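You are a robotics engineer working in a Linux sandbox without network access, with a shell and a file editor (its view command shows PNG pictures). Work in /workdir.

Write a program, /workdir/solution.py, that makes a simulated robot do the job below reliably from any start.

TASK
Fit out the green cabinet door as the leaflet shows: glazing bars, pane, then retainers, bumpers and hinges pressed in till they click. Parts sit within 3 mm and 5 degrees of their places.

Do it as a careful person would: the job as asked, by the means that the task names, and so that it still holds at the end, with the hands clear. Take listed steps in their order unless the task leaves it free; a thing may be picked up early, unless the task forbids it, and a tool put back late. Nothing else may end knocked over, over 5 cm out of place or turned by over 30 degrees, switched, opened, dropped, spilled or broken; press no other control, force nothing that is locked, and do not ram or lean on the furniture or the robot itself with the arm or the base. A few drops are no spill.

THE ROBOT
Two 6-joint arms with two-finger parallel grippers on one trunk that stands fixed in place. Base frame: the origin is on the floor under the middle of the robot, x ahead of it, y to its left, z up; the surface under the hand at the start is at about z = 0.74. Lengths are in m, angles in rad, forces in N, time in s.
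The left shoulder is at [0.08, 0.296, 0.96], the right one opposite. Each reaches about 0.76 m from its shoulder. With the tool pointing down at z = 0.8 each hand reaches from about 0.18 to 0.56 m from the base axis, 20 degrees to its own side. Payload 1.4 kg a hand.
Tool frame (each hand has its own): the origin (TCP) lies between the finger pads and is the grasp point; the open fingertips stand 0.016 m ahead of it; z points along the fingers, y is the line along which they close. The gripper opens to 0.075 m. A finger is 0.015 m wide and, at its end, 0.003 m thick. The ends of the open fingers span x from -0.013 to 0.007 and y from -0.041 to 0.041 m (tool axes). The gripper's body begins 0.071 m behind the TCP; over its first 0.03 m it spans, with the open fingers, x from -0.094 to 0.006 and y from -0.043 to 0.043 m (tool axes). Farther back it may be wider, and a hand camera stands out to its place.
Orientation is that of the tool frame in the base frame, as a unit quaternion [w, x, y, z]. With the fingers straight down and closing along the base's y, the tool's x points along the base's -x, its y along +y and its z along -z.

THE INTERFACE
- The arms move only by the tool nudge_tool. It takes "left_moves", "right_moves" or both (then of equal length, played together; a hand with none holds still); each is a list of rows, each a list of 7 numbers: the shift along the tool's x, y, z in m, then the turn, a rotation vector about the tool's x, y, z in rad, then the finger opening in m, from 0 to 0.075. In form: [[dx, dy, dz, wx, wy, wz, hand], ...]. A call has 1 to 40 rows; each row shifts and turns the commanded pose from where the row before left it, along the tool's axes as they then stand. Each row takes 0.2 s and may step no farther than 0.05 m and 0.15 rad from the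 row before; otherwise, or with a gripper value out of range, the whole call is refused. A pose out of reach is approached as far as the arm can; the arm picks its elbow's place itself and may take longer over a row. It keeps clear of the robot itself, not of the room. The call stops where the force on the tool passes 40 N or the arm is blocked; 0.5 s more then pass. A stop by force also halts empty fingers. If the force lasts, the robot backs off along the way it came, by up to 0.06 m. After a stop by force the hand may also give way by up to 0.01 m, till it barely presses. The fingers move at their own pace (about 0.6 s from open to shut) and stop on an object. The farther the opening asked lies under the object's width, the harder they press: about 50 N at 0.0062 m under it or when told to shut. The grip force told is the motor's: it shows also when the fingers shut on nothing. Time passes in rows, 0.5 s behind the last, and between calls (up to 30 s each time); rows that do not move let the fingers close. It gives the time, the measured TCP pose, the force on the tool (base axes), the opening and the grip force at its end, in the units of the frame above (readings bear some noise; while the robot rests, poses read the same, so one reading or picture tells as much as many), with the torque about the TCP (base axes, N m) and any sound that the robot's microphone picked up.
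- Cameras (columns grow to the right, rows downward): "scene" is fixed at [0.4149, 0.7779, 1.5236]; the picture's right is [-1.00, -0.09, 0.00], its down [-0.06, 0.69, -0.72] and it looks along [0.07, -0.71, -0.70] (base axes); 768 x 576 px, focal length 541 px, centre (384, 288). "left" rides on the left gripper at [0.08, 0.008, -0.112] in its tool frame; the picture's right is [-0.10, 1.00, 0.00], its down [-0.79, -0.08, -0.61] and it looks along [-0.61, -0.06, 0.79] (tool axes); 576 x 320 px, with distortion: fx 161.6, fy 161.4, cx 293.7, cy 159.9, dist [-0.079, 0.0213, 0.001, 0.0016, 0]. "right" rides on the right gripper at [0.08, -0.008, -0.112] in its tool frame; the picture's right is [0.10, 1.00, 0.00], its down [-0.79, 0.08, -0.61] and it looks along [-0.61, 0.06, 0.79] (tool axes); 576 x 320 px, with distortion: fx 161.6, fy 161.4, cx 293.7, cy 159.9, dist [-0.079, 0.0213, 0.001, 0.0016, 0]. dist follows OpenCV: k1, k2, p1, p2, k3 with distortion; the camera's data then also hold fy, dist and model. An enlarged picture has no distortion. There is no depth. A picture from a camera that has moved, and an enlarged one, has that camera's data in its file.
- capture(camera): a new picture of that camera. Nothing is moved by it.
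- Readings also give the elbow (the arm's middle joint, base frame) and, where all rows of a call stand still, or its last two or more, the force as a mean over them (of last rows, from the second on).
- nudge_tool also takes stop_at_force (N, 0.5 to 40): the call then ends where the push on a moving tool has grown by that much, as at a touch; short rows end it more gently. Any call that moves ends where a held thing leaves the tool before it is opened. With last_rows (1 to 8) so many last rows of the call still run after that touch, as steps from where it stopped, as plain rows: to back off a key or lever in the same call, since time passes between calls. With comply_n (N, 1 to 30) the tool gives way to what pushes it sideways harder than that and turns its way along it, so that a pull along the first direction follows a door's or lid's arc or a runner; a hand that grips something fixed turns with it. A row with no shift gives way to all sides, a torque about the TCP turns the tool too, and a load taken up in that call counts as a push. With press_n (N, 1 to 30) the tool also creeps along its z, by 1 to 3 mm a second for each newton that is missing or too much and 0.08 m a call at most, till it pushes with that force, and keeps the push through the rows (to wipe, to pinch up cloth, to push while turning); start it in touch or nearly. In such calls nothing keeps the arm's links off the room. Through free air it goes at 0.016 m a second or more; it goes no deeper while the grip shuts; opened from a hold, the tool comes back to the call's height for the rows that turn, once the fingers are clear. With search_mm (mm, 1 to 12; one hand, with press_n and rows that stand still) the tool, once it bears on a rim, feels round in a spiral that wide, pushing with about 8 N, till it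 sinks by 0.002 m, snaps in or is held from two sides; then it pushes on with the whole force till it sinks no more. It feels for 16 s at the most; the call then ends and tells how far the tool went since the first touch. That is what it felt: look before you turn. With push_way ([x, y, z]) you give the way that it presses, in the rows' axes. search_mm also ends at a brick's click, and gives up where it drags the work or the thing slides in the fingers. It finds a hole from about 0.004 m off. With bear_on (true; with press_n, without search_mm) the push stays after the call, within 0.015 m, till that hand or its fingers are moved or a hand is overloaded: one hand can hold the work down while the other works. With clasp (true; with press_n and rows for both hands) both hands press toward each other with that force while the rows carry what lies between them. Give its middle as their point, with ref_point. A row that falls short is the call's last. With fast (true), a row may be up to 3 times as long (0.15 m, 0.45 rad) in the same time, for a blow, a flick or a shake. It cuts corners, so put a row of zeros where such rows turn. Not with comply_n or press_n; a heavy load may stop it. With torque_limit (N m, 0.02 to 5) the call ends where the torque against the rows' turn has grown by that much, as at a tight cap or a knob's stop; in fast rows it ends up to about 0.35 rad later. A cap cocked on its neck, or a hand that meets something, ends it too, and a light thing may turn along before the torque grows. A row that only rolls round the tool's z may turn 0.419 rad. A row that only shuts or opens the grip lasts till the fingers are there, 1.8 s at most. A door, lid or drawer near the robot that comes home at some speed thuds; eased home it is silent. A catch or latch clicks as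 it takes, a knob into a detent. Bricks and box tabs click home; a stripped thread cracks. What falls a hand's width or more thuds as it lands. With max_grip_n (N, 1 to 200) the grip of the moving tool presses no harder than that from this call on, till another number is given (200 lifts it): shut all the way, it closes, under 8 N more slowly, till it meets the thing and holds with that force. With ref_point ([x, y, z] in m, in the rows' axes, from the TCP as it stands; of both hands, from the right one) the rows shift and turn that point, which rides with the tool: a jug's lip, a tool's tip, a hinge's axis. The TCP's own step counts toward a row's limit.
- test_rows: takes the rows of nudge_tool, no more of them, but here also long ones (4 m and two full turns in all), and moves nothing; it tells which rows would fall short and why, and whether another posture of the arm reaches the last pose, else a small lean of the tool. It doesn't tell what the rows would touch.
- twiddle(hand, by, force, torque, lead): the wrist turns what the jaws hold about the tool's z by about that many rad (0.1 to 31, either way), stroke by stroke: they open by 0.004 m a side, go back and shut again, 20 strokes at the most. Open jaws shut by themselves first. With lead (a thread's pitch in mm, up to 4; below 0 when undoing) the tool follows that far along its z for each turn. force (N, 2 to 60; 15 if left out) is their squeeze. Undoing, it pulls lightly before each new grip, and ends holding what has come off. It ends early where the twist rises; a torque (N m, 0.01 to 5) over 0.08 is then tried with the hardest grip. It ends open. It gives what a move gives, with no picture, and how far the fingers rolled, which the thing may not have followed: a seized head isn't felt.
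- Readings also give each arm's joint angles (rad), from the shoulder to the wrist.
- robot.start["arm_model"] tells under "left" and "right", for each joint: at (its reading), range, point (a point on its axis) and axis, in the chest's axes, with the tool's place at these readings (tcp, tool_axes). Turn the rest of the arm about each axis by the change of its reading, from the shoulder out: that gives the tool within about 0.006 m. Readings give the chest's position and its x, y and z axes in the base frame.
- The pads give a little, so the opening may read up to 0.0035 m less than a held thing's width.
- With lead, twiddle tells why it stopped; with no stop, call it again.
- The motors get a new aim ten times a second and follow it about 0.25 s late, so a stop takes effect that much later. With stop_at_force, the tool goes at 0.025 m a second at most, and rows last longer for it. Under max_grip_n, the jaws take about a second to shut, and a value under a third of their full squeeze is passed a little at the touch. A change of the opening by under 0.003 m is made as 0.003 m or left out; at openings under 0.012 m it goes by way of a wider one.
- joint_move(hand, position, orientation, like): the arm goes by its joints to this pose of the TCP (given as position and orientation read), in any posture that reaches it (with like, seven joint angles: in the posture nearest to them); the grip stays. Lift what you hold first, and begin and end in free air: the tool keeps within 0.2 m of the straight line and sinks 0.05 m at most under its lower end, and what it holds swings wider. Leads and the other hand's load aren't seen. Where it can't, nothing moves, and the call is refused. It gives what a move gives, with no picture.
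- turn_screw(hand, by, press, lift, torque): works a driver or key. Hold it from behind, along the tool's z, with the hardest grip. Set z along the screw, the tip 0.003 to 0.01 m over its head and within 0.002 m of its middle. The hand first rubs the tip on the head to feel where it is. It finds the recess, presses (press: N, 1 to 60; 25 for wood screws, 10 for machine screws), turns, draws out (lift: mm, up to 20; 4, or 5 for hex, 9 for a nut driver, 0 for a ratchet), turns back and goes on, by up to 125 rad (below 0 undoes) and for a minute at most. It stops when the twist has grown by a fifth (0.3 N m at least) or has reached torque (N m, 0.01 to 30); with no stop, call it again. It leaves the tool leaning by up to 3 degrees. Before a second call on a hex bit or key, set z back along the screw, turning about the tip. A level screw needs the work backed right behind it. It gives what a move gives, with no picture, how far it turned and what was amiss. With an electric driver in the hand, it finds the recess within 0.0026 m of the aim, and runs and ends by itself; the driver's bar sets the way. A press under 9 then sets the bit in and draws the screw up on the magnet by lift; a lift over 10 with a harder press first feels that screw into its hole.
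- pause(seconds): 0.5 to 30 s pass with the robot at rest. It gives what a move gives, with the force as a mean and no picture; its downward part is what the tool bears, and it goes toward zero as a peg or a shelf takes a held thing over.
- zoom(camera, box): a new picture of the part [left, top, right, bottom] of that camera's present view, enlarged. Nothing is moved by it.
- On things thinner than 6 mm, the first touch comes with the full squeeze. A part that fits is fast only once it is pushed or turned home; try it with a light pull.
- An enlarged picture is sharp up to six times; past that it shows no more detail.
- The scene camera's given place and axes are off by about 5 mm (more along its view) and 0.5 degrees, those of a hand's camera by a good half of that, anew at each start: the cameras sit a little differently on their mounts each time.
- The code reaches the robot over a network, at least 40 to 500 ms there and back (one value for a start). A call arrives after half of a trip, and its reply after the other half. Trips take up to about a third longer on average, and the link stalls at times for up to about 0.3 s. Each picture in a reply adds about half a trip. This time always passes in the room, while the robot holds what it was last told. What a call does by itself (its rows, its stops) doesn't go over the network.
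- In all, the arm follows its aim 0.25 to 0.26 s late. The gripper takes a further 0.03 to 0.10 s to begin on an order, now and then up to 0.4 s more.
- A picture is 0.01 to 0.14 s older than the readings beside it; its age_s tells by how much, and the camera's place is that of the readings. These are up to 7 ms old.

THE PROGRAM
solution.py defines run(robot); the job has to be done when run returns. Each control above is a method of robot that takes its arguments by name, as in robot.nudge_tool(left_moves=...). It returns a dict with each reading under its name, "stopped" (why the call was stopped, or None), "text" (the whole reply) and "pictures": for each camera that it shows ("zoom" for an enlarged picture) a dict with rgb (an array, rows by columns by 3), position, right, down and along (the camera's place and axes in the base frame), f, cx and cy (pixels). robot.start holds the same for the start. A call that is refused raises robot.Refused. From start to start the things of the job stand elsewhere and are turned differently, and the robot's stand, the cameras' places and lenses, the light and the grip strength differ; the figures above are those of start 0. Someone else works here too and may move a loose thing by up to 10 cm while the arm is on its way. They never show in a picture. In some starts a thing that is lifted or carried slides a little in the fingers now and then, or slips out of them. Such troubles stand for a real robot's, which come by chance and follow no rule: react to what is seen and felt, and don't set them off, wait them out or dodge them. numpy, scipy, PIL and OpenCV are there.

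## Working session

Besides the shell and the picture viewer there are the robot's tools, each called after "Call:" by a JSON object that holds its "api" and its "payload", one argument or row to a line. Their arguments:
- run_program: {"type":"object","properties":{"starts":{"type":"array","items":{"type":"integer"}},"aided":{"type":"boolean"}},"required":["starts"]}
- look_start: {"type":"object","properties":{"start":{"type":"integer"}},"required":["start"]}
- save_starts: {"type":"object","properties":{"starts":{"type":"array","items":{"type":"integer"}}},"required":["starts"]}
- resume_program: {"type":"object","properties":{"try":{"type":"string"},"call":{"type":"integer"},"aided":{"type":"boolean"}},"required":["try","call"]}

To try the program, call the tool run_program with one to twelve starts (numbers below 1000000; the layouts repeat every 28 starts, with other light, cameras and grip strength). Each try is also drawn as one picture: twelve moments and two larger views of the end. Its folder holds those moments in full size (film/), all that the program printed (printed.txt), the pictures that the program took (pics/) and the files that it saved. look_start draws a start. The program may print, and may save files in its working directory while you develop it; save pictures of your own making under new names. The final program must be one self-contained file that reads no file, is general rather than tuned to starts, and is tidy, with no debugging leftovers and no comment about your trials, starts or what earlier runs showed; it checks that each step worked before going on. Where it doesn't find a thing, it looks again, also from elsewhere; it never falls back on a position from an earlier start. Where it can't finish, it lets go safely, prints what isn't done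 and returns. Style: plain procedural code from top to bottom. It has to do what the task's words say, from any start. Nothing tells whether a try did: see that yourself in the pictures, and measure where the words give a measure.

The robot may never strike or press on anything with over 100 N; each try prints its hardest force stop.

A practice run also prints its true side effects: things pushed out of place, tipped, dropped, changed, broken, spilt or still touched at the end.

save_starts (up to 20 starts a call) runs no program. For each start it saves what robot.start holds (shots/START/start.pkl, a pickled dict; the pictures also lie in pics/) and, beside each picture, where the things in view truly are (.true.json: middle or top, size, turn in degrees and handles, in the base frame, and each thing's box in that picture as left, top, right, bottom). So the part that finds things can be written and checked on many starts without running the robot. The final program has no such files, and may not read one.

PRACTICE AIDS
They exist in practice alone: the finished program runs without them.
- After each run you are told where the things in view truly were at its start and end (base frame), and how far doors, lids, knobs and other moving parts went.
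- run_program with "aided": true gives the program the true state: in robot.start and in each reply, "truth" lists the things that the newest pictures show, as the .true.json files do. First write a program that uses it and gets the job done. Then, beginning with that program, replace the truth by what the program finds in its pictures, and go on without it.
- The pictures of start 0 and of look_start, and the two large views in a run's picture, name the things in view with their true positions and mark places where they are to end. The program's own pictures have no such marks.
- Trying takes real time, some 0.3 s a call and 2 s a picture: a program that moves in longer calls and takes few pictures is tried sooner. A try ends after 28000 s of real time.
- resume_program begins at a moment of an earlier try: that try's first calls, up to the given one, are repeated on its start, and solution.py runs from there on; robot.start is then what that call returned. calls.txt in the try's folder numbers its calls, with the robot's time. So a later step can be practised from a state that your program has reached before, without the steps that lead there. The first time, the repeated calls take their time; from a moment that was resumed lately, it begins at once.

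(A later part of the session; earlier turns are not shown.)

```bash
cd /workdir; cat src/a_math.py src/c_arm.py
```

```text
"""Fit out the green cabinet door: glazing bars, pane, retainers, bumpers and hinges.

Each hand first finds the door with its own camera and learns from it what the arm's readings get wrong. Each part is
then found by matching its shape to the pictures, picked up, eased into its place under a light load and, if it is one
that clicks, pressed until the click is heard. A step that fails raises Trouble, and the part is looked for anew.
"""
import cv2
import numpy as np
from scipy.spatial import ConvexHull
from scipy.spatial.transform import Rotation

MM = 1e-3
UP = np.array([0.0, 0.0, 1.0])


# ---------------------------------------------------------------- poses

def unit(vector):
    return vector / (np.linalg.norm(vector) + 1e-12)


def rot(vector):
    return cv2.Rodrigues(np.array(vector, float))[0]


def rotvec(R):
    return Rotation.from_matrix(R).as_rotvec()


def pose(R, p):
    T = np.eye(4)
    T[:3, :3], T[:3, 3] = R, p
    return T


def flat(x, y, z, yaw=0.0):
    return pose(rot([0, 0, yaw]), [x, y, z])


def inv(T):
    return pose(T[:3, :3].T, -T[:3, :3].T @ T[:3, 3])


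def apply(T, points):
    return np.asarray(points) @ T[:3, :3].T + T[:3, 3]


def raised(T, height):
    return flat(0, 0, height) @ T


def yaw_of(T):
    return np.arctan2(T[1, 0], T[0, 0])


def moved(T, step):
    """T after a shift and a turn along its own axes."""
    return T @ pose(rot(step[3:]), step[:3])


def tipped(T, pivot, shift, turn):
    """T after a turn about one of its points and a shift."""
    return T @ pose(rot(turn), pivot + shift) @ flat(*-pivot)


def between(A, B):
    """The step, along A's axes, that takes A to B."""
    D = inv(A) @ B
    return np.r_[D[:3, 3], rotvec(D[:3, :3])]


def shifted(T, step):
    """T after a shift and a turn along the base's axes."""
    return pose(rot(step[3:]) @ T[:3, :3], T[:3, 3] + step[:3])


def gap(A, B):
    """The step, along the base's axes, that takes A to B."""
    return np.r_[B[:3, 3] - A[:3, 3], rotvec(B[:3, :3] @ A[:3, :3].T)]


def spread_about(point, spreads):
    """The covariance of a step whose turn is about a point other than the origin."""
    lever = np.eye(6)
    lever[:3, 3:] = np.cross(point, np.eye(3)).T
    return lever @ np.diag(np.square(spreads)) @ lever.T


def from_axes(axes, position):
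    U, _, V = np.linalg.svd(np.array(axes, float).T)
    return pose(U @ V, position)


class Trouble(Exception):
    """A step did not work."""


# ---------------------------------------------------------------- the arms

JOINTS = [0, 1, 3, 4, 5, 6]
DEAD_BAND = np.array([4.5, 14.5, 9.5, 10.5, 9.5, 8.5]) * 1e-3  # rad that an aim leads its joint before friction gives
BACKLASH = np.array([3.3, 0, 0, 0, 1.3, 1.3]) * 1e-3  # rad, each way
STIFFNESS = np.array([80.0, 80, 80, 10, 10, 10])  # N m a rad
OPEN = 0.075
TABLE = 0.74
BENT = 0.66  # rad of elbow to plan for: a straight arm trips the force stop
FINGERTIP = np.array([6, 0, 15.5]) * MM  # the fingers' lowest corner when the tool leans
# What the readings get wrong: the base's pose, joint offsets, joint scales, sag and the tool's place.
ERROR_SPREAD = np.r_[0.05, 0.05, 0.008, 0.003, 0.003, 0.15, np.full(6, 0.05), np.full(6, 0.008),
                     0.01, 0.015, 0.01, 0.005, np.full(3, 0.002)]


def make_hand(robot, name):
    model = robot.start['arm_model'][name]
    chest = np.array(robot.start['chest position'])
    axes = np.array(model['axis'])[JOINTS]
    home = from_axes(model['tool_axes'], model['tcp'] + chest)
    at = np.array(model['at'])[JOINTS]
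    lens = robot.start['pictures'][name]
    hand = dict(robot=robot, name=name, side=1 if name == 'left' else -1, at=at, home=home, lens=lens,
                limits=np.array(model['range'])[JOINTS], points=np.array(model['point'])[JOINTS] + chest,
                axes=axes / np.linalg.norm(axes, axis=1)[:, None],
                mount=inv(home) @ from_axes([lens['right'], lens['down'], lens['along']], lens['position']),
                aim=at, aim_pose=home, q=at, slack=np.zeros(6), grip=OPEN, clicked=False, gain=np.ones(3),
                base=flat(0, 0, -TABLE), errors=np.zeros(len(ERROR_SPREAD)), sightings=[], fix=np.zeros(6),
                held=None, adrift=False, mishaps=0, wary=False)
    take_reading(hand, robot.start)
    return hand


def chain(hand, q):
    """The tool's pose in the base frame, and a point on each joint's axis with that axis."""
    T, points, axes = np.eye(4), [], []
    for point, axis, angle in zip(hand['points'], hand['axes'], q - hand['at']):
        points.append(apply(T, point))
        axes.append(T[:3, :3] @ axis)
        R = rot(axis * angle)
        T = T @ pose(R, point - R @ point)
    return T @ hand['home'], np.array(points), np.array(axes)


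def jacobian(hand, q, point=(0, 0, 0), frame=np.eye(4)):
    T, points, axes = chain(hand, q)
    return np.vstack([frame[:3, :3] @ np.cross(axes, apply(T, point) - points).T, frame[:3, :3] @ axes.T])


def true_angles(hand, q, errors):
    T, points, axes = chain(hand, q)
    lever = np.cross(apply(T, [-0.044, 0, -0.12]) - points, -UP)
    load = (lever * axes).sum(1)[1:5] / [0.3, 0.3, 0.12, 0.12]
    return q + errors[6:12] + errors[12:18] * (q - hand['at']) + np.r_[0, errors[18:22] * load, 0]


def modelled(hand, q, errors):
    """Where the tool is in the door's frame when its links stand at the read angles q."""
    base = moved(hand['base'], errors[:6])
    return base @ chain(hand, true_angles(hand, q, errors))[0] @ flat(*errors[22:])


def tool_at(hand, q):
    return shifted(modelled(hand, q, hand['errors']), hand['fix'])


def links(hand):
    return hand['q'] + hand['slack']


def tool(hand):
    return tool_at(hand, links(hand))


def camera(hand):
    return tool(hand) @ hand['mount']


def true_jacobian(hand, q, point=(0, 0, 0)):
    return jacobian(hand, true_angles(hand, q, hand['errors']), point, moved(hand['base'], hand['errors'][:6]))


def calibrate(hand):
    """Fit the arm's errors to all poses in which its camera has seen the door."""
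    weight = 1 / np.array([0.001, 0.001, 0.001, 0.004, 0.004, 0.004])

    def misses(errors):
        seen = [gap(modelled(hand, q, errors), T) * weight for q, T in hand['sightings']]
        return np.concatenate(seen + [errors / ERROR_SPREAD])

    for _ in range(2):
        errors = hand['errors']
        miss = misses(errors)
        J = np.array([misses(errors + step) - miss for step in np.eye(len(errors)) * 1e-5]).T / 1e-5
        hand['errors'] = errors - np.linalg.lstsq(J, miss, rcond=None)[0]


def solve(hand, goal, q=None, elbow=0.47):
    """The read angles that put the tool at the goal, or None if the arm cannot get there."""
    q = (hand['q'] if q is None else q).copy()
    low, high = hand['limits'][:, 0] + 0.04, hand['limits'][:, 1] - 0.01
    low[2] = elbow
    for _ in range(40):
        miss = gap(tool_at(hand, q), goal)
        if np.abs(miss).max() < 2e-5:
            return q
        J = true_jacobian(hand, q)
        step = np.linalg.solve(J.T @ J + 1e-5 * np.eye(6), J.T @ miss)
        q = np.clip(q + step * min(1, 0.4 / np.abs(step).max()), low, high)
    return None


def leaning(point, yaw, tilt):
    """The tool with its fingertips at a point, facing along yaw and leaning back from upright by tilt."""
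    R = rot([0, 0, yaw]) @ rot([0, -tilt, 0]) @ np.diag([-1.0, 1, -1])
    return pose(R, point - R @ FINGERTIP)


def from_base(hand, x, y, z, yaw, tilt):
    """A tool pose given in the robot's base frame, with y and yaw (degrees) to the hand's own side."""
    base = moved(hand['base'], hand['errors'][:6])
    return base @ leaning(np.array([x, hand['side'] * y, z]), hand['side'] * np.radians(yaw), np.radians(tilt))


def foot_of(hand):
    return apply(moved(hand['base'], hand['errors'][:6]), hand['points'][0])[:2]


def outward(hand, point):
    """The yaw of the line from the arm's foot to a point."""
    x, y = point[:2] - foot_of(hand)
    return np.arctan2(y, x)


def listen(hand, reply):
    hand['clicked'] |= 'snap' in reply['text'] or 'click' in reply['text']


def take_reading(hand, reply):
    """Merge the read angles and the finer read position into one set of joint angles."""
    name = hand['name']
    q = np.array(reply[name + '_joint angles'])[JOINTS]
    read = pose(Rotation.from_quat(np.roll(reply[name + '_orientation'], -1)).as_matrix(), reply[name + '_position'])
    weight = np.array([6, 6, 6, 0.8, 0.8, 0.8])
    J = jacobian(hand, q) * weight[:, None]
    q = q + np.linalg.solve(J.T @ J + np.eye(6), J.T @ (gap(chain(hand, q)[0], read) * weight))
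    hand['slack'] = np.clip(hand['slack'] - (q - hand['q']), -BACKLASH, BACKLASH)
    listen(hand, reply)
    hand.update(q=q, width=reply[name + '_grip_width'])
    note_reply(hand, reply)  #D


def play(hand, aims, fast=False):
    """Send the motors through these joint aims. False if the robot stopped or fell short on the way."""
    rows = []
    for aim in aims:
        start = hand['aim_pose']
        way = gap(start, chain(hand, aim)[0])
        count = int(max(np.linalg.norm(way[:3]) / 0.045, np.linalg.norm(way[3:]) / 0.14) / (3 if fast else 1)) + 1
        for k in range(1, count + 1):
            following = shifted(start, way * k / count)
            rows.append([*between(hand['aim_pose'], following).tolist(), float(hand['grip'])])
            hand['aim_pose'] = following
        hand['aim'] = aim
    for first in range(0, len(rows), 40):
        reply = hand['robot'].nudge_tool(**{hand['name'] + '_moves': rows[first:first + 40]}, fast=fast)
        take_reading(hand, reply)
        if reply['stopped'] or 'out of reach' in reply['text']:
            hand.update(aim=hand['q'], aim_pose=chain(hand, hand['q'])[0], adrift=True)
            if 'left the tool' in reply['text']:
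                hand['held'] = None
                raise Trouble('a part slipped out of the %s hand' % hand['name'])
            return False
    return True


def reach(hand, goal, q=None):
    q = solve(hand, goal, q)
    if q is None:
        raise Trouble('a pose is out of reach')
    return q


def has_room(hand, goals):
    """Whether the arm keeps clear of the robot's own body through these poses."""
    path = [solve(hand, goal, hand['at']) for goal in goals]
    if any(q is None for q in path):
        return False
    poses = [hand['aim_pose']] + [chain(hand, q)[0] for q in path]
    rows = [[*between(A, B).tolist(), float(hand['grip'])] for A, B in zip(poses, poses[1:])]
    DBG['calls'] += 1  #D
    return 'body' not in hand['robot'].test_rows(**{hand['name'] + '_moves': rows})['text']


def follow(hand, path, load=0.0):
    """Run through joint angles, leading each joint by its friction and by the load it is to bear."""
    aims, lead, previous = [], hand['aim'] - hand['q'], links(hand)
    for q in path:
        moving = np.abs(q - previous) > 0.0003
        resting = np.clip(lead, -0.6 * DEAD_BAND, 0.6 * DEAD_BAND)
        lead = np.where(moving, np.sign(q - previous) * (DEAD_BAND + BACKLASH), resting)
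        aims.append(q + lead - np.where(moving, 0, hand['slack']) + load)
        previous = q
    if not play(hand, aims):
        raise Trouble('the %s arm was stopped' % hand['name'])


def load_for(hand, point, force, torque=(0, 0, 0)):
    """How far the aims must lead the soft joints for a point of the tool to push with this force."""
    return true_jacobian(hand, hand['q'], point).T @ np.r_[force, torque] / STIFFNESS


def eased(count):
    return (1 - np.cos(np.pi * np.arange(1, count + 1) / count)) / 2


def reset_aim(hand, q):
    """Stops and changes of grip can shift the motors' aim, so give it anew, at angles where the arm stands freely."""
    T = chain(hand, q)[0]
    orientation = np.roll(Rotation.from_matrix(T[:3, :3]).as_quat(), 1)
    try:
        reply = hand['robot'].joint_move(hand=hand['name'], position=T[:3, 3].tolist(),
                                         orientation=orientation.tolist(), like=np.insert(q, 2, 0).tolist())
    except hand['robot'].Refused:
        return
    take_reading(hand, reply)
    aim = hand['q'] if reply['stopped'] else q
    hand.update(aim=aim, aim_pose=chain(hand, aim)[0], adrift=bool(reply['stopped']))


def travel(hand, goal):
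    """Go to a far pose by the joints."""
    if hand['adrift']:
        reset_aim(hand, hand['q'])
    hand['fix'] = np.zeros(6)
    start, end = links(hand), reach(hand, goal)
    count = int(max(np.abs(end - start).max() / 0.075, np.linalg.norm(gap(tool(hand), goal)[:3]) / 0.025)) + 2
    follow(hand, [start + (end - start) * k for k in eased(count)])
    log('  travel lead', (hand['aim'] - hand['q']) * 1e3) if (np.abs(hand['aim'] - hand['q']) > 2.5 * DEAD_BAND).any() else None  #D


def glide(hand, goal, step=0.012):
    """Go to a near pose in a straight line."""
    start, path = tool(hand), [links(hand)]
    way = gap(start, goal)
    for k in eased(int(max(np.linalg.norm(way[:3]) / step, np.linalg.norm(way[3:]) / 0.06)) + 2):
        path.append(reach(hand, shifted(start, way * k), path[-1]))
    follow(hand, path[1:])
    return path[-1]


def hover(hand, goal):
    """Glide down through free air, and take what the joints then lack as an error in the motors' aim."""
    if tool(hand)[2, 3] < goal[2, 3] + 0.01:
        glide(hand, raised(goal, 0.02))
    lack = glide(hand, goal) - links(hand)
    drift = np.sign(lack) * np.clip(np.abs(lack) - 0.004, 0, 0.03)
    log('  hover', lack * 1e3) if np.abs(lack).max() > 0.01 else None  #D
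    if drift.any():
        hand.update(aim=hand['aim'] - drift, aim_pose=chain(hand, hand['aim'] - drift)[0], adrift=True)


def drawn_in(hand, goal):
    """The goal, brought toward the robot as far as the arm's reach demands."""
    back = -flat(0, 0, 0, outward(hand, goal[:3, 3]))[:3, 0]
    for distance in (0, 0.01, 0.025, 0.05, 0.08):
        nearer = flat(*distance * back) @ goal
        if solve(hand, nearer, elbow=BENT) is not None:
            return nearer
    raise Trouble('a pose is out of reach')


def rise(hand, height):
    glide(hand, drawn_in(hand, raised(tool(hand), height)), height / 4)


def fine_angles(hand, goal, point):
    """Angles that put a point of the tool where the goal has it, leaving the two coarsest joints as they stand."""
    q, coarse, fine = reach(hand, goal), [0, 2], [1, 3, 4, 5]
    J = true_jacobian(hand, q, point) * np.array([1, 1, 1, 0.03, 0.03, 0.1])[:, None]
    change = np.zeros(6)
    change[coarse] = (links(hand) - q)[coarse]
    change[fine] = np.linalg.lstsq(J[:, fine], -J @ change, rcond=None)[0]
    return q + change


def come_down(hand, goal, point, above, below):
    """Line the tool up over the goal and lower it steadily. Friction allows no small steps, so all have a run-up."""
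    way = gap(tool(hand), raised(goal, above))
    if np.linalg.norm(way[:2]) > 0.003 or way[2] < -0.03:
        glide(hand, raised(goal, above))
    for _ in range(3):
        q = fine_angles(hand, goal, point)
        off = np.abs(q - links(hand)) > np.array([np.inf] * 4 + [0.002, 0.003])
        if off.any():
            back = np.where(off, q - DEAD_BAND - 0.02, hand['q'])
            play(hand, [back, back, np.where(off, q + DEAD_BAND + BACKLASH, hand['q'])])
    high, low = (np.r_[fine_angles(hand, raised(goal, height), point)[:4], links(hand)[4:]]
                 for height in (above + 0.004, -below))
    count = int((above + below) / 0.002) + 3
    follow(hand, [high] + [high + (low - high) * k / count for k in range(count + 1)])


def set_grip(hand, opening):
    hand.update(grip=opening, adrift=True)
    play(hand, [hand['q']] * 3)
```

```bash
cd /workdir; cat src/b_shapes.py src/f_pick.py
```

```text
# ---------------------------------------------------------------- shapes, in mm

WOOD, GREEN, DARK, HOLE, WHITE, GREY, METAL, BLUE, GLASS, HAND, VAGUE = range(11)
# How each surface looks beside the table top: the coolness of its hue, its log brightness and their spreads.
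LOOKS = np.array([[0, -0.1, 0.15, 0.35], [1.25, -0.6, 0.3, 0.45], [0.9, -1.4, 0.6, 0.45], [0.1, -0.6, 0.3, 0.6],
                  [0.75, 0.15, 0.2, 0.45], [1.0, -0.5, 0.2, 0.4], [0.85, 0.2, 0.2, 0.4], [2.4, -0.5, 0.5, 0.5],
                  [0.6, -0.1, 0.25, 0.4]])
SIDE_LOOK = {GREEN: DARK}


def box(x, y, z, look):
    low, high = np.sort(np.array([x, y, z], float) * MM).T
    corners = np.array([[a, b, c] for a in (low[0], high[0]) for b in (low[1], high[1]) for c in (low[2], high[2])])
    lines = [(corners[i], corners[i | k]) for i in range(8) for k in (1, 2, 4) if not i & k]
    planes = np.c_[np.r_[np.eye(3), -np.eye(3)], np.r_[-high, low]]
    return dict(planes=planes, lines=lines, corners=corners, look=look)


def cylinder(x, y, radius, z, look):
    solid = box((x - radius, x + radius), (y - radius, y + radius), z, look)
    return dict(solid, planes=solid['planes'][[2, 5]], lines=[], round=np.array([x, y, radius, *z]) * MM)


def hull(points, look):
    points = np.array(points, float) * MM
    return dict(planes=np.unique(ConvexHull(points).equations.round(7), axis=0), lines=[], corners=points, look=look)


def gripper_shape(opening):
    shape = [box((-100, 10), (-52, 52), (-200, -62), HAND)]
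    for s in (1, -1):
        cuts = [[(x, s * (opening / MM / 2 + y), z) for x in xs for y in ys] for z, xs, ys in
                ((17, (-4, 7.8), (-0.6, 3.5)), (-8, (-20, 8), (-0.6, 8.5)), (-66, (-92, 9), (-0.6, 35)))]
        shape += [hull(cuts[0] + cuts[1], HAND), hull(cuts[1] + cuts[2], HAND)]
    return shape


# The door's frame is the frame of all places: its origin lies on the table under the door's middle,
# x points to the hinge side and y along the door.
TOP, LEDGE, NOTCH = 22, 17, 5
SHORT_BARS = [-41, 41]
RETAINER_HOLES = [(0, -137), (87, 0), (0, 137), (-87, 0)]
BUMPER_HOLES = [(-105, -155), (-105, 155)]
CUPS = [(107.4, -110), (107.4, 110)]


def door_shape():
    shape = []
    for s in (1, -1):
        shape += [box((s * 80, s * 130), (-180, 180), (0.8, TOP), GREEN),
                  box((-130, 130), (s * 130, s * 180), (0.8, TOP), GREEN),
                  box((s * 72, s * 80), (-130, 130), (0.8, NOTCH), GREEN),
                  box((-80, 80), (s * 122, s * 130), (0.8, NOTCH), GREEN)]
        shape += [box((s * 72, s * 80), y, (0.8, LEDGE), GREEN) for y in ((-130, -48.6), (-33.4, 33.4), (48.6, 130))]
        shape += [box(x, (s * 122, s * 130), (0.8, LEDGE), GREEN) for x in ((-80, -7.6), (7.6, 80))]
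        shape += [box((s * 90, s * 145), (t * 140, t * 195), (0, 14), VAGUE) for t in (1, -1)]
    face = (TOP, TOP + 0.01)
    shape += [cylinder(x, y, 3.25, face, HOLE) for x, y in RETAINER_HOLES + BUMPER_HOLES]
    for x, y in CUPS:
        shape += [cylinder(x, y, 17.55, face, HOLE)]
        shape += [cylinder(x - 9.5, y + d, 4.05, face, HOLE) for d in (24.5, -24.5)]
    return shape


DOOR = door_shape()
BAR = (-6.85, 6.85)  # what shows of a bar's width between its bevels
LONG_BAR = [box((-128, 128), BAR, (0, 6), GREEN)] + [
    box(x, BAR, (1.5, 12), GREEN) for x in ((-129.5, -48.6), (-33.4, 33.4), (48.6, 129.5))]
SHORT_BAR = [box((-79.5, 79.5), BAR, (6, 12), GREEN)] + [
    box((s * 7.6, s * x), BAR, (z, 12), GREEN) for s in (1, -1) for x, z in ((78, 0), (79.5, 1.5))]
PANE = [box((-129, 129), (-79, 79), (0, 4), GLASS), box((-24, 24), (-30, 30), (4.3, 4.31), BLUE),
        box((-24, 24), (-1.5, 1.5), (4, 34), BLUE)]
RETAINER = [cylinder(0, 0, r, z, WHITE) for r, z in (
    (2.1, (0, 10)), (3, (0.9, 10)), (12.4, (10, 12.7)), (7, (10, 23.6)), (6.2, (10, 24.8)))]
BUMPER = [cylinder(0, 0, r, z, GREY) for r, z in ((2.4, (0.6, 11)), (3, (2, 11)), (8, (10.8, 20)), (7.3, (10.8, 21.2)))]
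HINGE = [cylinder(0, 0, 17.2, (0, 12), VAGUE), box((-18.9, 2.1), (-32.4, 32.4), (12, 13.5), METAL),
         cylinder(0, 0, 18.2, (12, 13.5), METAL), box((-5, 8), (-6, 6), (13, 26), VAGUE),
         box((-2, 12), (-8, 8), (24, 79.5), VAGUE)] + [cylinder(-9.5, y, 3.8, (1.6, 12), WHITE) for y in (24.5, -24.5)]
# A hinge that has toppled lies on the rim of its cup and the tip of its arm; its x runs through the flange's middle.
TOPPLED = pose(rot([0, np.radians(94), 0]), [0, 0, -0.0075])
TOPPLED_HINGE = [box((0, 12), (-15, 15), (-25.5, 9.5), VAGUE), box((13, 14.5), (-32.4, 32.4), (-10.5, 10.5), WOOD),
                 box((14, 26), (-6, 6), (-14, -9), METAL), box((26, 79), (-8.3, 8.3), (-23.5, -11), WOOD),
                 box((26, 79), (-8.3, 8.3), (-11, -10.99), METAL)] + [
    box((2.8, 13), (y - a, y + a), (1.5 - b, 1.5 + b), WHITE) for y in (24.5, -24.5) for a, b in ((3.6, 2), (2, 3.6))]
BLOCK_TOP = [cylinder(0, 0, 22, (0, 9.9), WOOD)]


# ---------------------------------------------------------------- finding and picking up

def part_kind(name, shape, colour, level, rest, yaws, proof, grip, leeway, width, opening, wobble, slides,
              looks=(35, 7), roll=0.005):
    """What the program knows of a kind of part. Lengths are given in mm.

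    level: the height of its coloured face; rest: the height at which it waits; roll: how askew it may lie there;
    looks: the heights from which the hand looks at it; proof: the share of its edges that must then show;
    grip: where the fingertips go, give or take the leeway; leans: the tilts of the tool to try, in degrees;
    wobble: by how much it may roll, pitch and yaw as it is gripped; slides: how it may sink and pitch in the fingers
    later on; may_sink: how far it may sink there and still be fitted.
    """
    return dict(name=name, shape=shape, colour=colour, level=level * MM, rest=rest * MM, roll=roll,
                yaws=np.radians(yaws), looks=np.array(looks) * MM, proof=proof, grip=np.array(grip) * MM,
                leeway=np.array(leeway) * MM, leans=(29, 18, 8), width=width * MM, opening=opening * MM,
                wobble=np.array(wobble) * 1e-3, slides=np.array(slides) * [MM, 1],
                may_sink=0.003 if colour == GREEN else np.inf, corners=np.vstack([solid['corners'] for solid in shape]))


BAR_SLIDES = [(drop, pitch) for drop in (0, 5) for pitch in (0, 0.12, 0.25)]
KINDS = {kind['name']: kind for kind in (
    part_kind('long bar', LONG_BAR, GREEN, level=12, rest=0, yaws=range(0, 180, 3), proof=0.56, grip=(-70, 0, 2),
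              leeway=(5, 2.5, 2.5), width=14, opening=23, wobble=(8, 6, 8), slides=BAR_SLIDES),
    part_kind('short bar', SHORT_BAR, GREEN, level=12, rest=0, yaws=range(0, 180, 4), proof=0.45, grip=(-30, 0, 2),
              leeway=(5, 2.5, 2.5), width=14, opening=23, wobble=(8, 6, 8), slides=BAR_SLIDES),
    part_kind('pane', PANE, BLUE, level=4, rest=0, yaws=range(0, 180, 10), proof=0.8, grip=(0, 0, 9),
              leeway=(4, 2.5, 3.5), width=3, opening=24, wobble=(8, 6, 8), slides=[(d, 0) for d in range(0, 24, 4)]),
    part_kind('retainer', RETAINER, WHITE, level=20, rest=6, yaws=[0], proof=0.3, grip=(-2.3, 0, 14),
              leeway=(3.3, 2.5, 2.5), width=14, opening=21, wobble=(80, 30, 0.1), slides=[(0, 0), (4, 0)]),
    part_kind('bumper', BUMPER, GREY, level=24, rest=6, yaws=[0], proof=0.3, grip=(-2.3, 0, 13.5),
              leeway=(3.3, 2.5, 2.5), width=16, opening=24, wobble=(60, 30, 0.1), slides=[(0, 0), (4, 0)]),
    part_kind('hinge', HINGE, METAL, level=13.5, rest=0, yaws=range(0, 360, 12), proof=0.3, grip=(4, 0, 36),
              leeway=(4, 2.5, 6), width=18, opening=30, wobble=(10, 10, 10), slides=[(d, 0) for d in range(0, 48, 6)],
              looks=(55, 7)),
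    part_kind('toppled hinge', TOPPLED_HINGE, METAL, level=15, rest=25.5, yaws=range(-100, 70, 6), proof=0.2,
              grip=(17, 0, -11), leeway=(4, 3, 4), width=66.5, opening=75, wobble=(200, 10, 10), slides=[(0, 0)],
              looks=(100, 70), roll=0.25))}
CARRY = 0.1   # how high a part is lifted
CLEAR = 0.16  # the height of the fingertips at which an empty hand may travel
SURVEY_VIEWS = ((0.38, 0.3, 0.97, 0, 8), (0.48, 0.3, 0.97, 0, 18), (0.52, 0.38, 0.97, 10, 22), (0.3, 0.26, 0.97, 0, 0),
                (0.44, 0.16, 0.98, -20, 15), (0.3, 0.02, 0.96, -20, 6))


def rolled(kind, turns):
    """A kind of bar after some quarter turns about its length."""
    turn = pose(rot([turns * np.pi / 2, 0, 0]), [0, 0, 6 + turns % 2]) @ flat(0, 0, -6)
    return dict(kind, shape=[box(*apply(turn, solid['corners'][[0, -1]] / MM).T, GREEN) for solid in kind['shape']])


def surroundings(hand, fitted):
    """The gripper, the door and the parts fitted to it, as the camera sees them."""
    T = inv(camera(hand))
    return own_bodies(hand) + [(DOOR, T)] + [(shape, T @ place) for shape, place in fitted]


def over_door(place):
    return abs(place[0, 3]) < 0.13 and abs(place[1, 3]) < 0.18


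def facing(hand, kind, place):
    """The same place of a part, with its x as near to the arm's own direction as its symmetry allows."""
    yaw, out = yaw_of(place), outward(hand, place[:3, 3])
    if len(kind['yaws']) == 1:
        yaw = out
    elif kind['colour'] in (GREEN, BLUE) and np.cos(yaw - out) < 0:
        yaw += np.pi
    return flat(*place[:3, 3], yaw)


def sight_part(hand, kind, guess, pictures, fitted, reaches, steps=()):
    """The fit of a resting part near the guess, with its pose in the door's frame."""
    eye = camera(hand)
    spread = [0.008, 0.008, 0.002, kind['roll'], 0.005, 0.1 if len(kind['yaws']) > 1 else 1e-4]
    riders = [(BLOCK_TOP, np.eye(4))] if len(kind['yaws']) == 1 and not over_door(guess) else []
    others = surroundings(hand, fitted)
    fit = match(pictures, kind['shape'], inv(eye) @ guess, spread, others, reaches, riders)
    if fit['weakest'] < kind['proof'] + 0.1:
        fit = search(pictures, kind['shape'], fit, inv(eye) @ guess, spread, others, reaches, steps, riders)
    log('  part', round(fit['share'], 2), fit['count'], (eye @ fit['pose'])[:3, 3] * 1e3, between(guess, eye @ fit['pose']) * 1e3, round(fit['weakest'], 2))  #D
    return dict(fit, pose=eye @ fit['pose'])


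def survey(hand, kind, fitted, floor):
    """The fits of all loose parts of this kind that the camera sees on the table, or on the door if floor is raised."""
    height, width = hand['lens']['rgb'].shape[:2]
    picture = snap(hand, [width / 4, 0, 3 * width / 4, height / 2])
    found = []
    for place, score in candidates(picture, camera(hand), kind['shape'], kind['colour'], floor + kind['level'],
                                   kind['yaws'], own_bodies(hand), 0.002, 6):
        loose = all(np.linalg.norm((place - other)[:2, 3]) > 0.025 for _, other in fitted)
        log('  cand', kind['name'], place[:2, 3] * 1e3, round(np.degrees(yaw_of(place))), round(score, 2)) if 'top' in kind['name'] or floor else None  #D
        if score > 0.5 and loose and over_door(place) == (floor > 0):
            fit = sight_part(hand, kind, raised(place, floor + kind['rest']), [picture], fitted, (8, 5, 3, 2))
            if (score > 0.7 or score + fit['weakest'] > 1.38) and fit['share'] > 0.65 and fit['count'] >= 10:
                found.append(fit)
    return found


def find(hand, sorts, fitted):
    """Look from view after view for each sort (a kind and a floor) in turn. Gives the kind and the place of
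    the clearest loose bar or the nearest loose fitting; after mishaps, of another."""
    views = [from_base(hand, *view) for view in SURVEY_VIEWS]
    for kind, floor in sorts:
        for view in views:
            if solve(hand, view) is None:
                continue
            travel(hand, view)
            found = survey(hand, kind, fitted, floor)
            if kind['colour'] == GREEN:
                found.sort(key=lambda fit: -fit['weakest'])
            else:
                found.sort(key=lambda fit: np.linalg.norm(fit['pose'][:2, 3] - foot_of(hand)))
            if found:
                return kind, facing(hand, kind, found[hand['mishaps'] // 2 % len(found)]['pose'])
    raise Trouble('no %s was found' % sorts[0][0]['name'])


def turns_of(hand, kind, place, fitted):
    """By how many quarter turns a bar lies rolled, as told by where its laps show from its left and right."""
    shares, yaw = np.zeros(4), outward(hand, place[:3, 3])
    for aside in (0.07, -0.07):
        over = apply(flat(*place[:3, 3], yaw), [0, aside, 0.13])
        travel(hand, drawn_in(hand, leaning(over, yaw, np.radians(15))))
        pictures = [close_up(hand, apply(place, kind['corners'] * [0.5, 1, 1]), 4)]
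        for turns in range(4):
            shares[turns] += sight_part(hand, rolled(kind, turns), place, pictures, fitted, (20, 12, 8, 5, 3))['share']
        log('TURNS', kind['name'], shares * 100, pictures[0]['n'], true_part(kind['name'], place[:3, 3])); pickle.dump((kind['name'], place, fitted), open('my/%04d.turn' % pictures[0]['n'], 'wb'))  #D
    return int(shares.argmax())


def grasp_of(kind, place, tilt):
    return place @ leaning(kind['grip'], 0, tilt)


def choose_tilt(hand, kind, places, least):
    """The least lean of the tool with which the arm reaches the part at all these places, or None."""
    for tilt in np.radians(range(least, 70)):
        grasps = [raised(grasp_of(kind, place, tilt), height) for place in places for height in (0, CARRY)]
        if min((grasp @ hand['mount'])[2, 3] for grasp in grasps) < 0.02:
            break
        if all(solve(hand, grasp, hand['at'], BENT) is not None for grasp in grasps):
            return tilt
    return None


def choose_grasp(hand, kind, place, target, leans):
    """A grip that serves at both places, or None. Near the robot's body the gripper has no room:
    it then takes a round part from the side, and a bar farther out."""
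    place = facing(hand, kind, place)
    ways = [(kind, place)]
    if len(kind['yaws']) == 1:
        ways += [(kind, place @ flat(0, 0, 0, hand['side'] * turn)) for turn in (0.25, 0.5, 0.75, 1)]
    elif kind['colour'] == GREEN:
        ways += [(dict(kind, grip=kind['grip'] + [0.05, 0, 0]), place)]
    for least in leans:
        for kind, place in ways:
            tilt = choose_tilt(hand, kind, [place, target], least)
            approach = [place @ flat(-0.015, 0, height) for height in (CARRY, -0.01)]
            if tilt is not None and has_room(hand, [grasp_of(kind, spot, tilt) for spot in approach]):
                return kind, place, tilt
    return None


def sight_held(hand, pictures, fitted):
    """Correct the hand's idea of how the part sits in its fingers. A large change needs strong evidence."""
    held = hand['held']
    others = surroundings(dict(hand, held=None), fitted)
    kind, guess = held['kind'], inv(hand['mount']) @ held['grasped']
    shape = [solid for solid in kind['shape'] if solid['look'] != GLASS]
    pivot, wobble = kind['grip'] + 0.005 * UP, kind['wobble']
    tight = spread_about(pivot, [0.001, 0.0007, 0.0005, *wobble])
    fit = slid = match(pictures, shape, guess, tight, others, (10, 6, 3, 2))
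    if fit['share'] < 0.85:
        loose = spread_about(pivot, [0.003, 0.001, 0.003, *wobble + [0, 0.05 * (kind['colour'] != BLUE), 0]])
        starts = [tipped(guess, pivot, -drop * UP, [0, pitch, 0]) for drop, pitch in kind['slides']]
        slid = best_of(match(pictures, shape, start, loose, others, (20, 12, 8, 5, 3, 2)) for start in starts)
    log('  held', round(fit['share'], 2), fit['count'], between(guess, fit['pose']) * 1e3, 'slid', round(slid['share'], 2), slid['count'], between(guess, slid['pose']) * 1e3)  #D
    needed = max(fit['share'] + 0.1, np.clip(2 * fit['share'], 0.4, 0.85))
    if slid['share'] > needed and slid['count'] > 1.1 * fit['count'] + 5:
        log('SLID', kind['name'], between(guess, slid['pose']) * 1e3)  #D
        held['pose'] = held['grasped'] = hand['mount'] @ slid['pose']
        if between(guess, slid['pose'])[2] < -kind['may_sink']:
            raise Trouble('the %s has slid too far in the fingers' % kind['name'])
    elif fit['share'] > 0.4:
        held['pose'] = hand['mount'] @ fit['pose']


def held_pose(hand):
    return tool(hand) @ hand['held']['pose']


def holding_at(hand, place):
    """The tool's pose that puts the held part at this place."""
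    return place @ inv(hand['held']['pose'])


def check_hold(hand):
    kind = hand['held']['kind']
    if not 0.7 * kind['width'] - 0.001 < hand['width'] < kind['width'] + 0.002:
        hand['held'] = None
        raise Trouble('the %s is not in the fingers' % kind['name'])


def carry(hand, target):
    """Take the held part over a place. The wide pane goes by a spot nearer the robot, to have room to turn."""
    source = hand['held']['source']
    if hand['held']['kind']['name'] == 'pane' and source[0, 3] > -0.03:
        travel(hand, holding_at(hand, flat(-0.04, source[1, 3], CARRY, yaw_of(source))))
    goal = drawn_in(hand, holding_at(hand, raised(target, CARRY)))
    if held_pose(hand)[:3, 2] @ target[:3, 2] < 0.9:
        glide(hand, goal, 0.02)
    else:
        travel(hand, goal)
    check_hold(hand)


def look_again(hand, kind, place, tilt, height, fitted):
    """Hover over a resting part and tell its place anew."""
    hover(hand, raised(grasp_of(kind, place, tilt), height))
    if over_door(place):
        sight_door(hand, fitted, [whole_view(hand)])
    pictures = [close_up(hand, apply(place, kind['corners']), 12)]
    steps = np.diag([0.008, 0.005, 0.004, 1.8 * kind['roll'], 0, 0])[[3, 2, 0, 1]]
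    steps, reaches = (steps / 2, (12, 8, 5, 3)) if height < 0.02 else (steps, (20, 12, 8, 5, 3))
    fit = sight_part(hand, kind, place, pictures, fitted, reaches, steps)
    if fit['weakest'] < kind['proof']:
        raise Trouble('the %s is no longer where it was' % kind['name'])
    return flat(*fit['pose'][:3, 3], yaw_of(fit['pose']))


def take_hold(hand, kind, place, target, fitted):
    """Close in on a resting part, looking twice on the way, and grip it."""
    choice = choose_grasp(hand, kind, place, target, kind['leans'])
    if choice is None:
        raise Trouble('the %s is out of reach' % kind['name'])
    kind, place, tilt = choice
    log('PICK', hand['name'], kind['name'], place[:3, 3] * 1e3, 'yaw', round(np.degrees(yaw_of(place))), 'tilt', round(np.degrees(tilt)))  #D
    if hand['grip'] != kind['opening']:
        set_grip(hand, kind['opening'])
    travel(hand, raised(grasp_of(kind, place, tilt), CARRY))
    place = look_again(hand, kind, place, tilt, kind['looks'][0], fitted)
    allowance = np.zeros(3)
    for higher, ease in ((0, 1), (0.005, 1), (0.005, 1.15), (0.005, 1.4)):
        place = look_again(hand, kind, place, tilt, kind['looks'][1] + higher, fitted)
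        come_down(hand, grasp_of(kind, place @ flat(*allowance), tilt), FINGERTIP, 0.006, 0.0005)
        miss = apply(inv(place) @ tool(hand), FINGERTIP) - kind['grip']
        log('  grasp miss', miss * 1e3)  #D
        if (np.abs(miss) < ease * kind['leeway']).all():
            break
        allowance = np.clip(allowance - 0.5 * miss, -0.003, 0.003)
    else:
        raise Trouble('the fingers would not settle round the %s' % kind['name'])
    local = inv(tool(hand)) @ place
    set_grip(hand, 0.0)
    log('  width', hand['width'], hand['reply'][hand['name'] + '_grip_force'], local[:3, 3] * 1e3)  #D
    pitch = np.arctan2(local[0, 2], local[2, 2])
    local = pose(rot([0, pitch, 0]), local[:3, 3] * [1, 0, 1])
    hand['held'] = dict(kind=kind, pose=local, grasped=local, source=place, allowance=np.array([-0.0007, 0]))
    check_hold(hand)
    return grasp_of(kind, place, tilt)


def pick(hand, kind, place, target, fitted):
    """Lift a part from its place, in a grip with which it can be set on the target."""
    grasp = take_hold(hand, kind, place, target, fitted)
    glide(hand, raised(grasp, 0.03))
    glide(hand, raised(grasp, CARRY), 0.02)
    check_hold(hand)
    corners = apply(held_pose(hand), kind['corners'])
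    sight_held(hand, [close_up(hand, np.r_[corners, corners - 0.6 * kind['slides'][-1, 0] * UP], 12)], fitted)
    log('  up', apply(held_pose(hand), centre_of(kind)) * 1e3, round(np.degrees(lean_of(held_pose(hand)))), 'truth', true_part(kind['name'], held_pose(hand)[:3, 3]))  #D
    if held_pose(hand)[2, 3] < CARRY - 0.01:
        rise(hand, CARRY - held_pose(hand)[2, 3])
```

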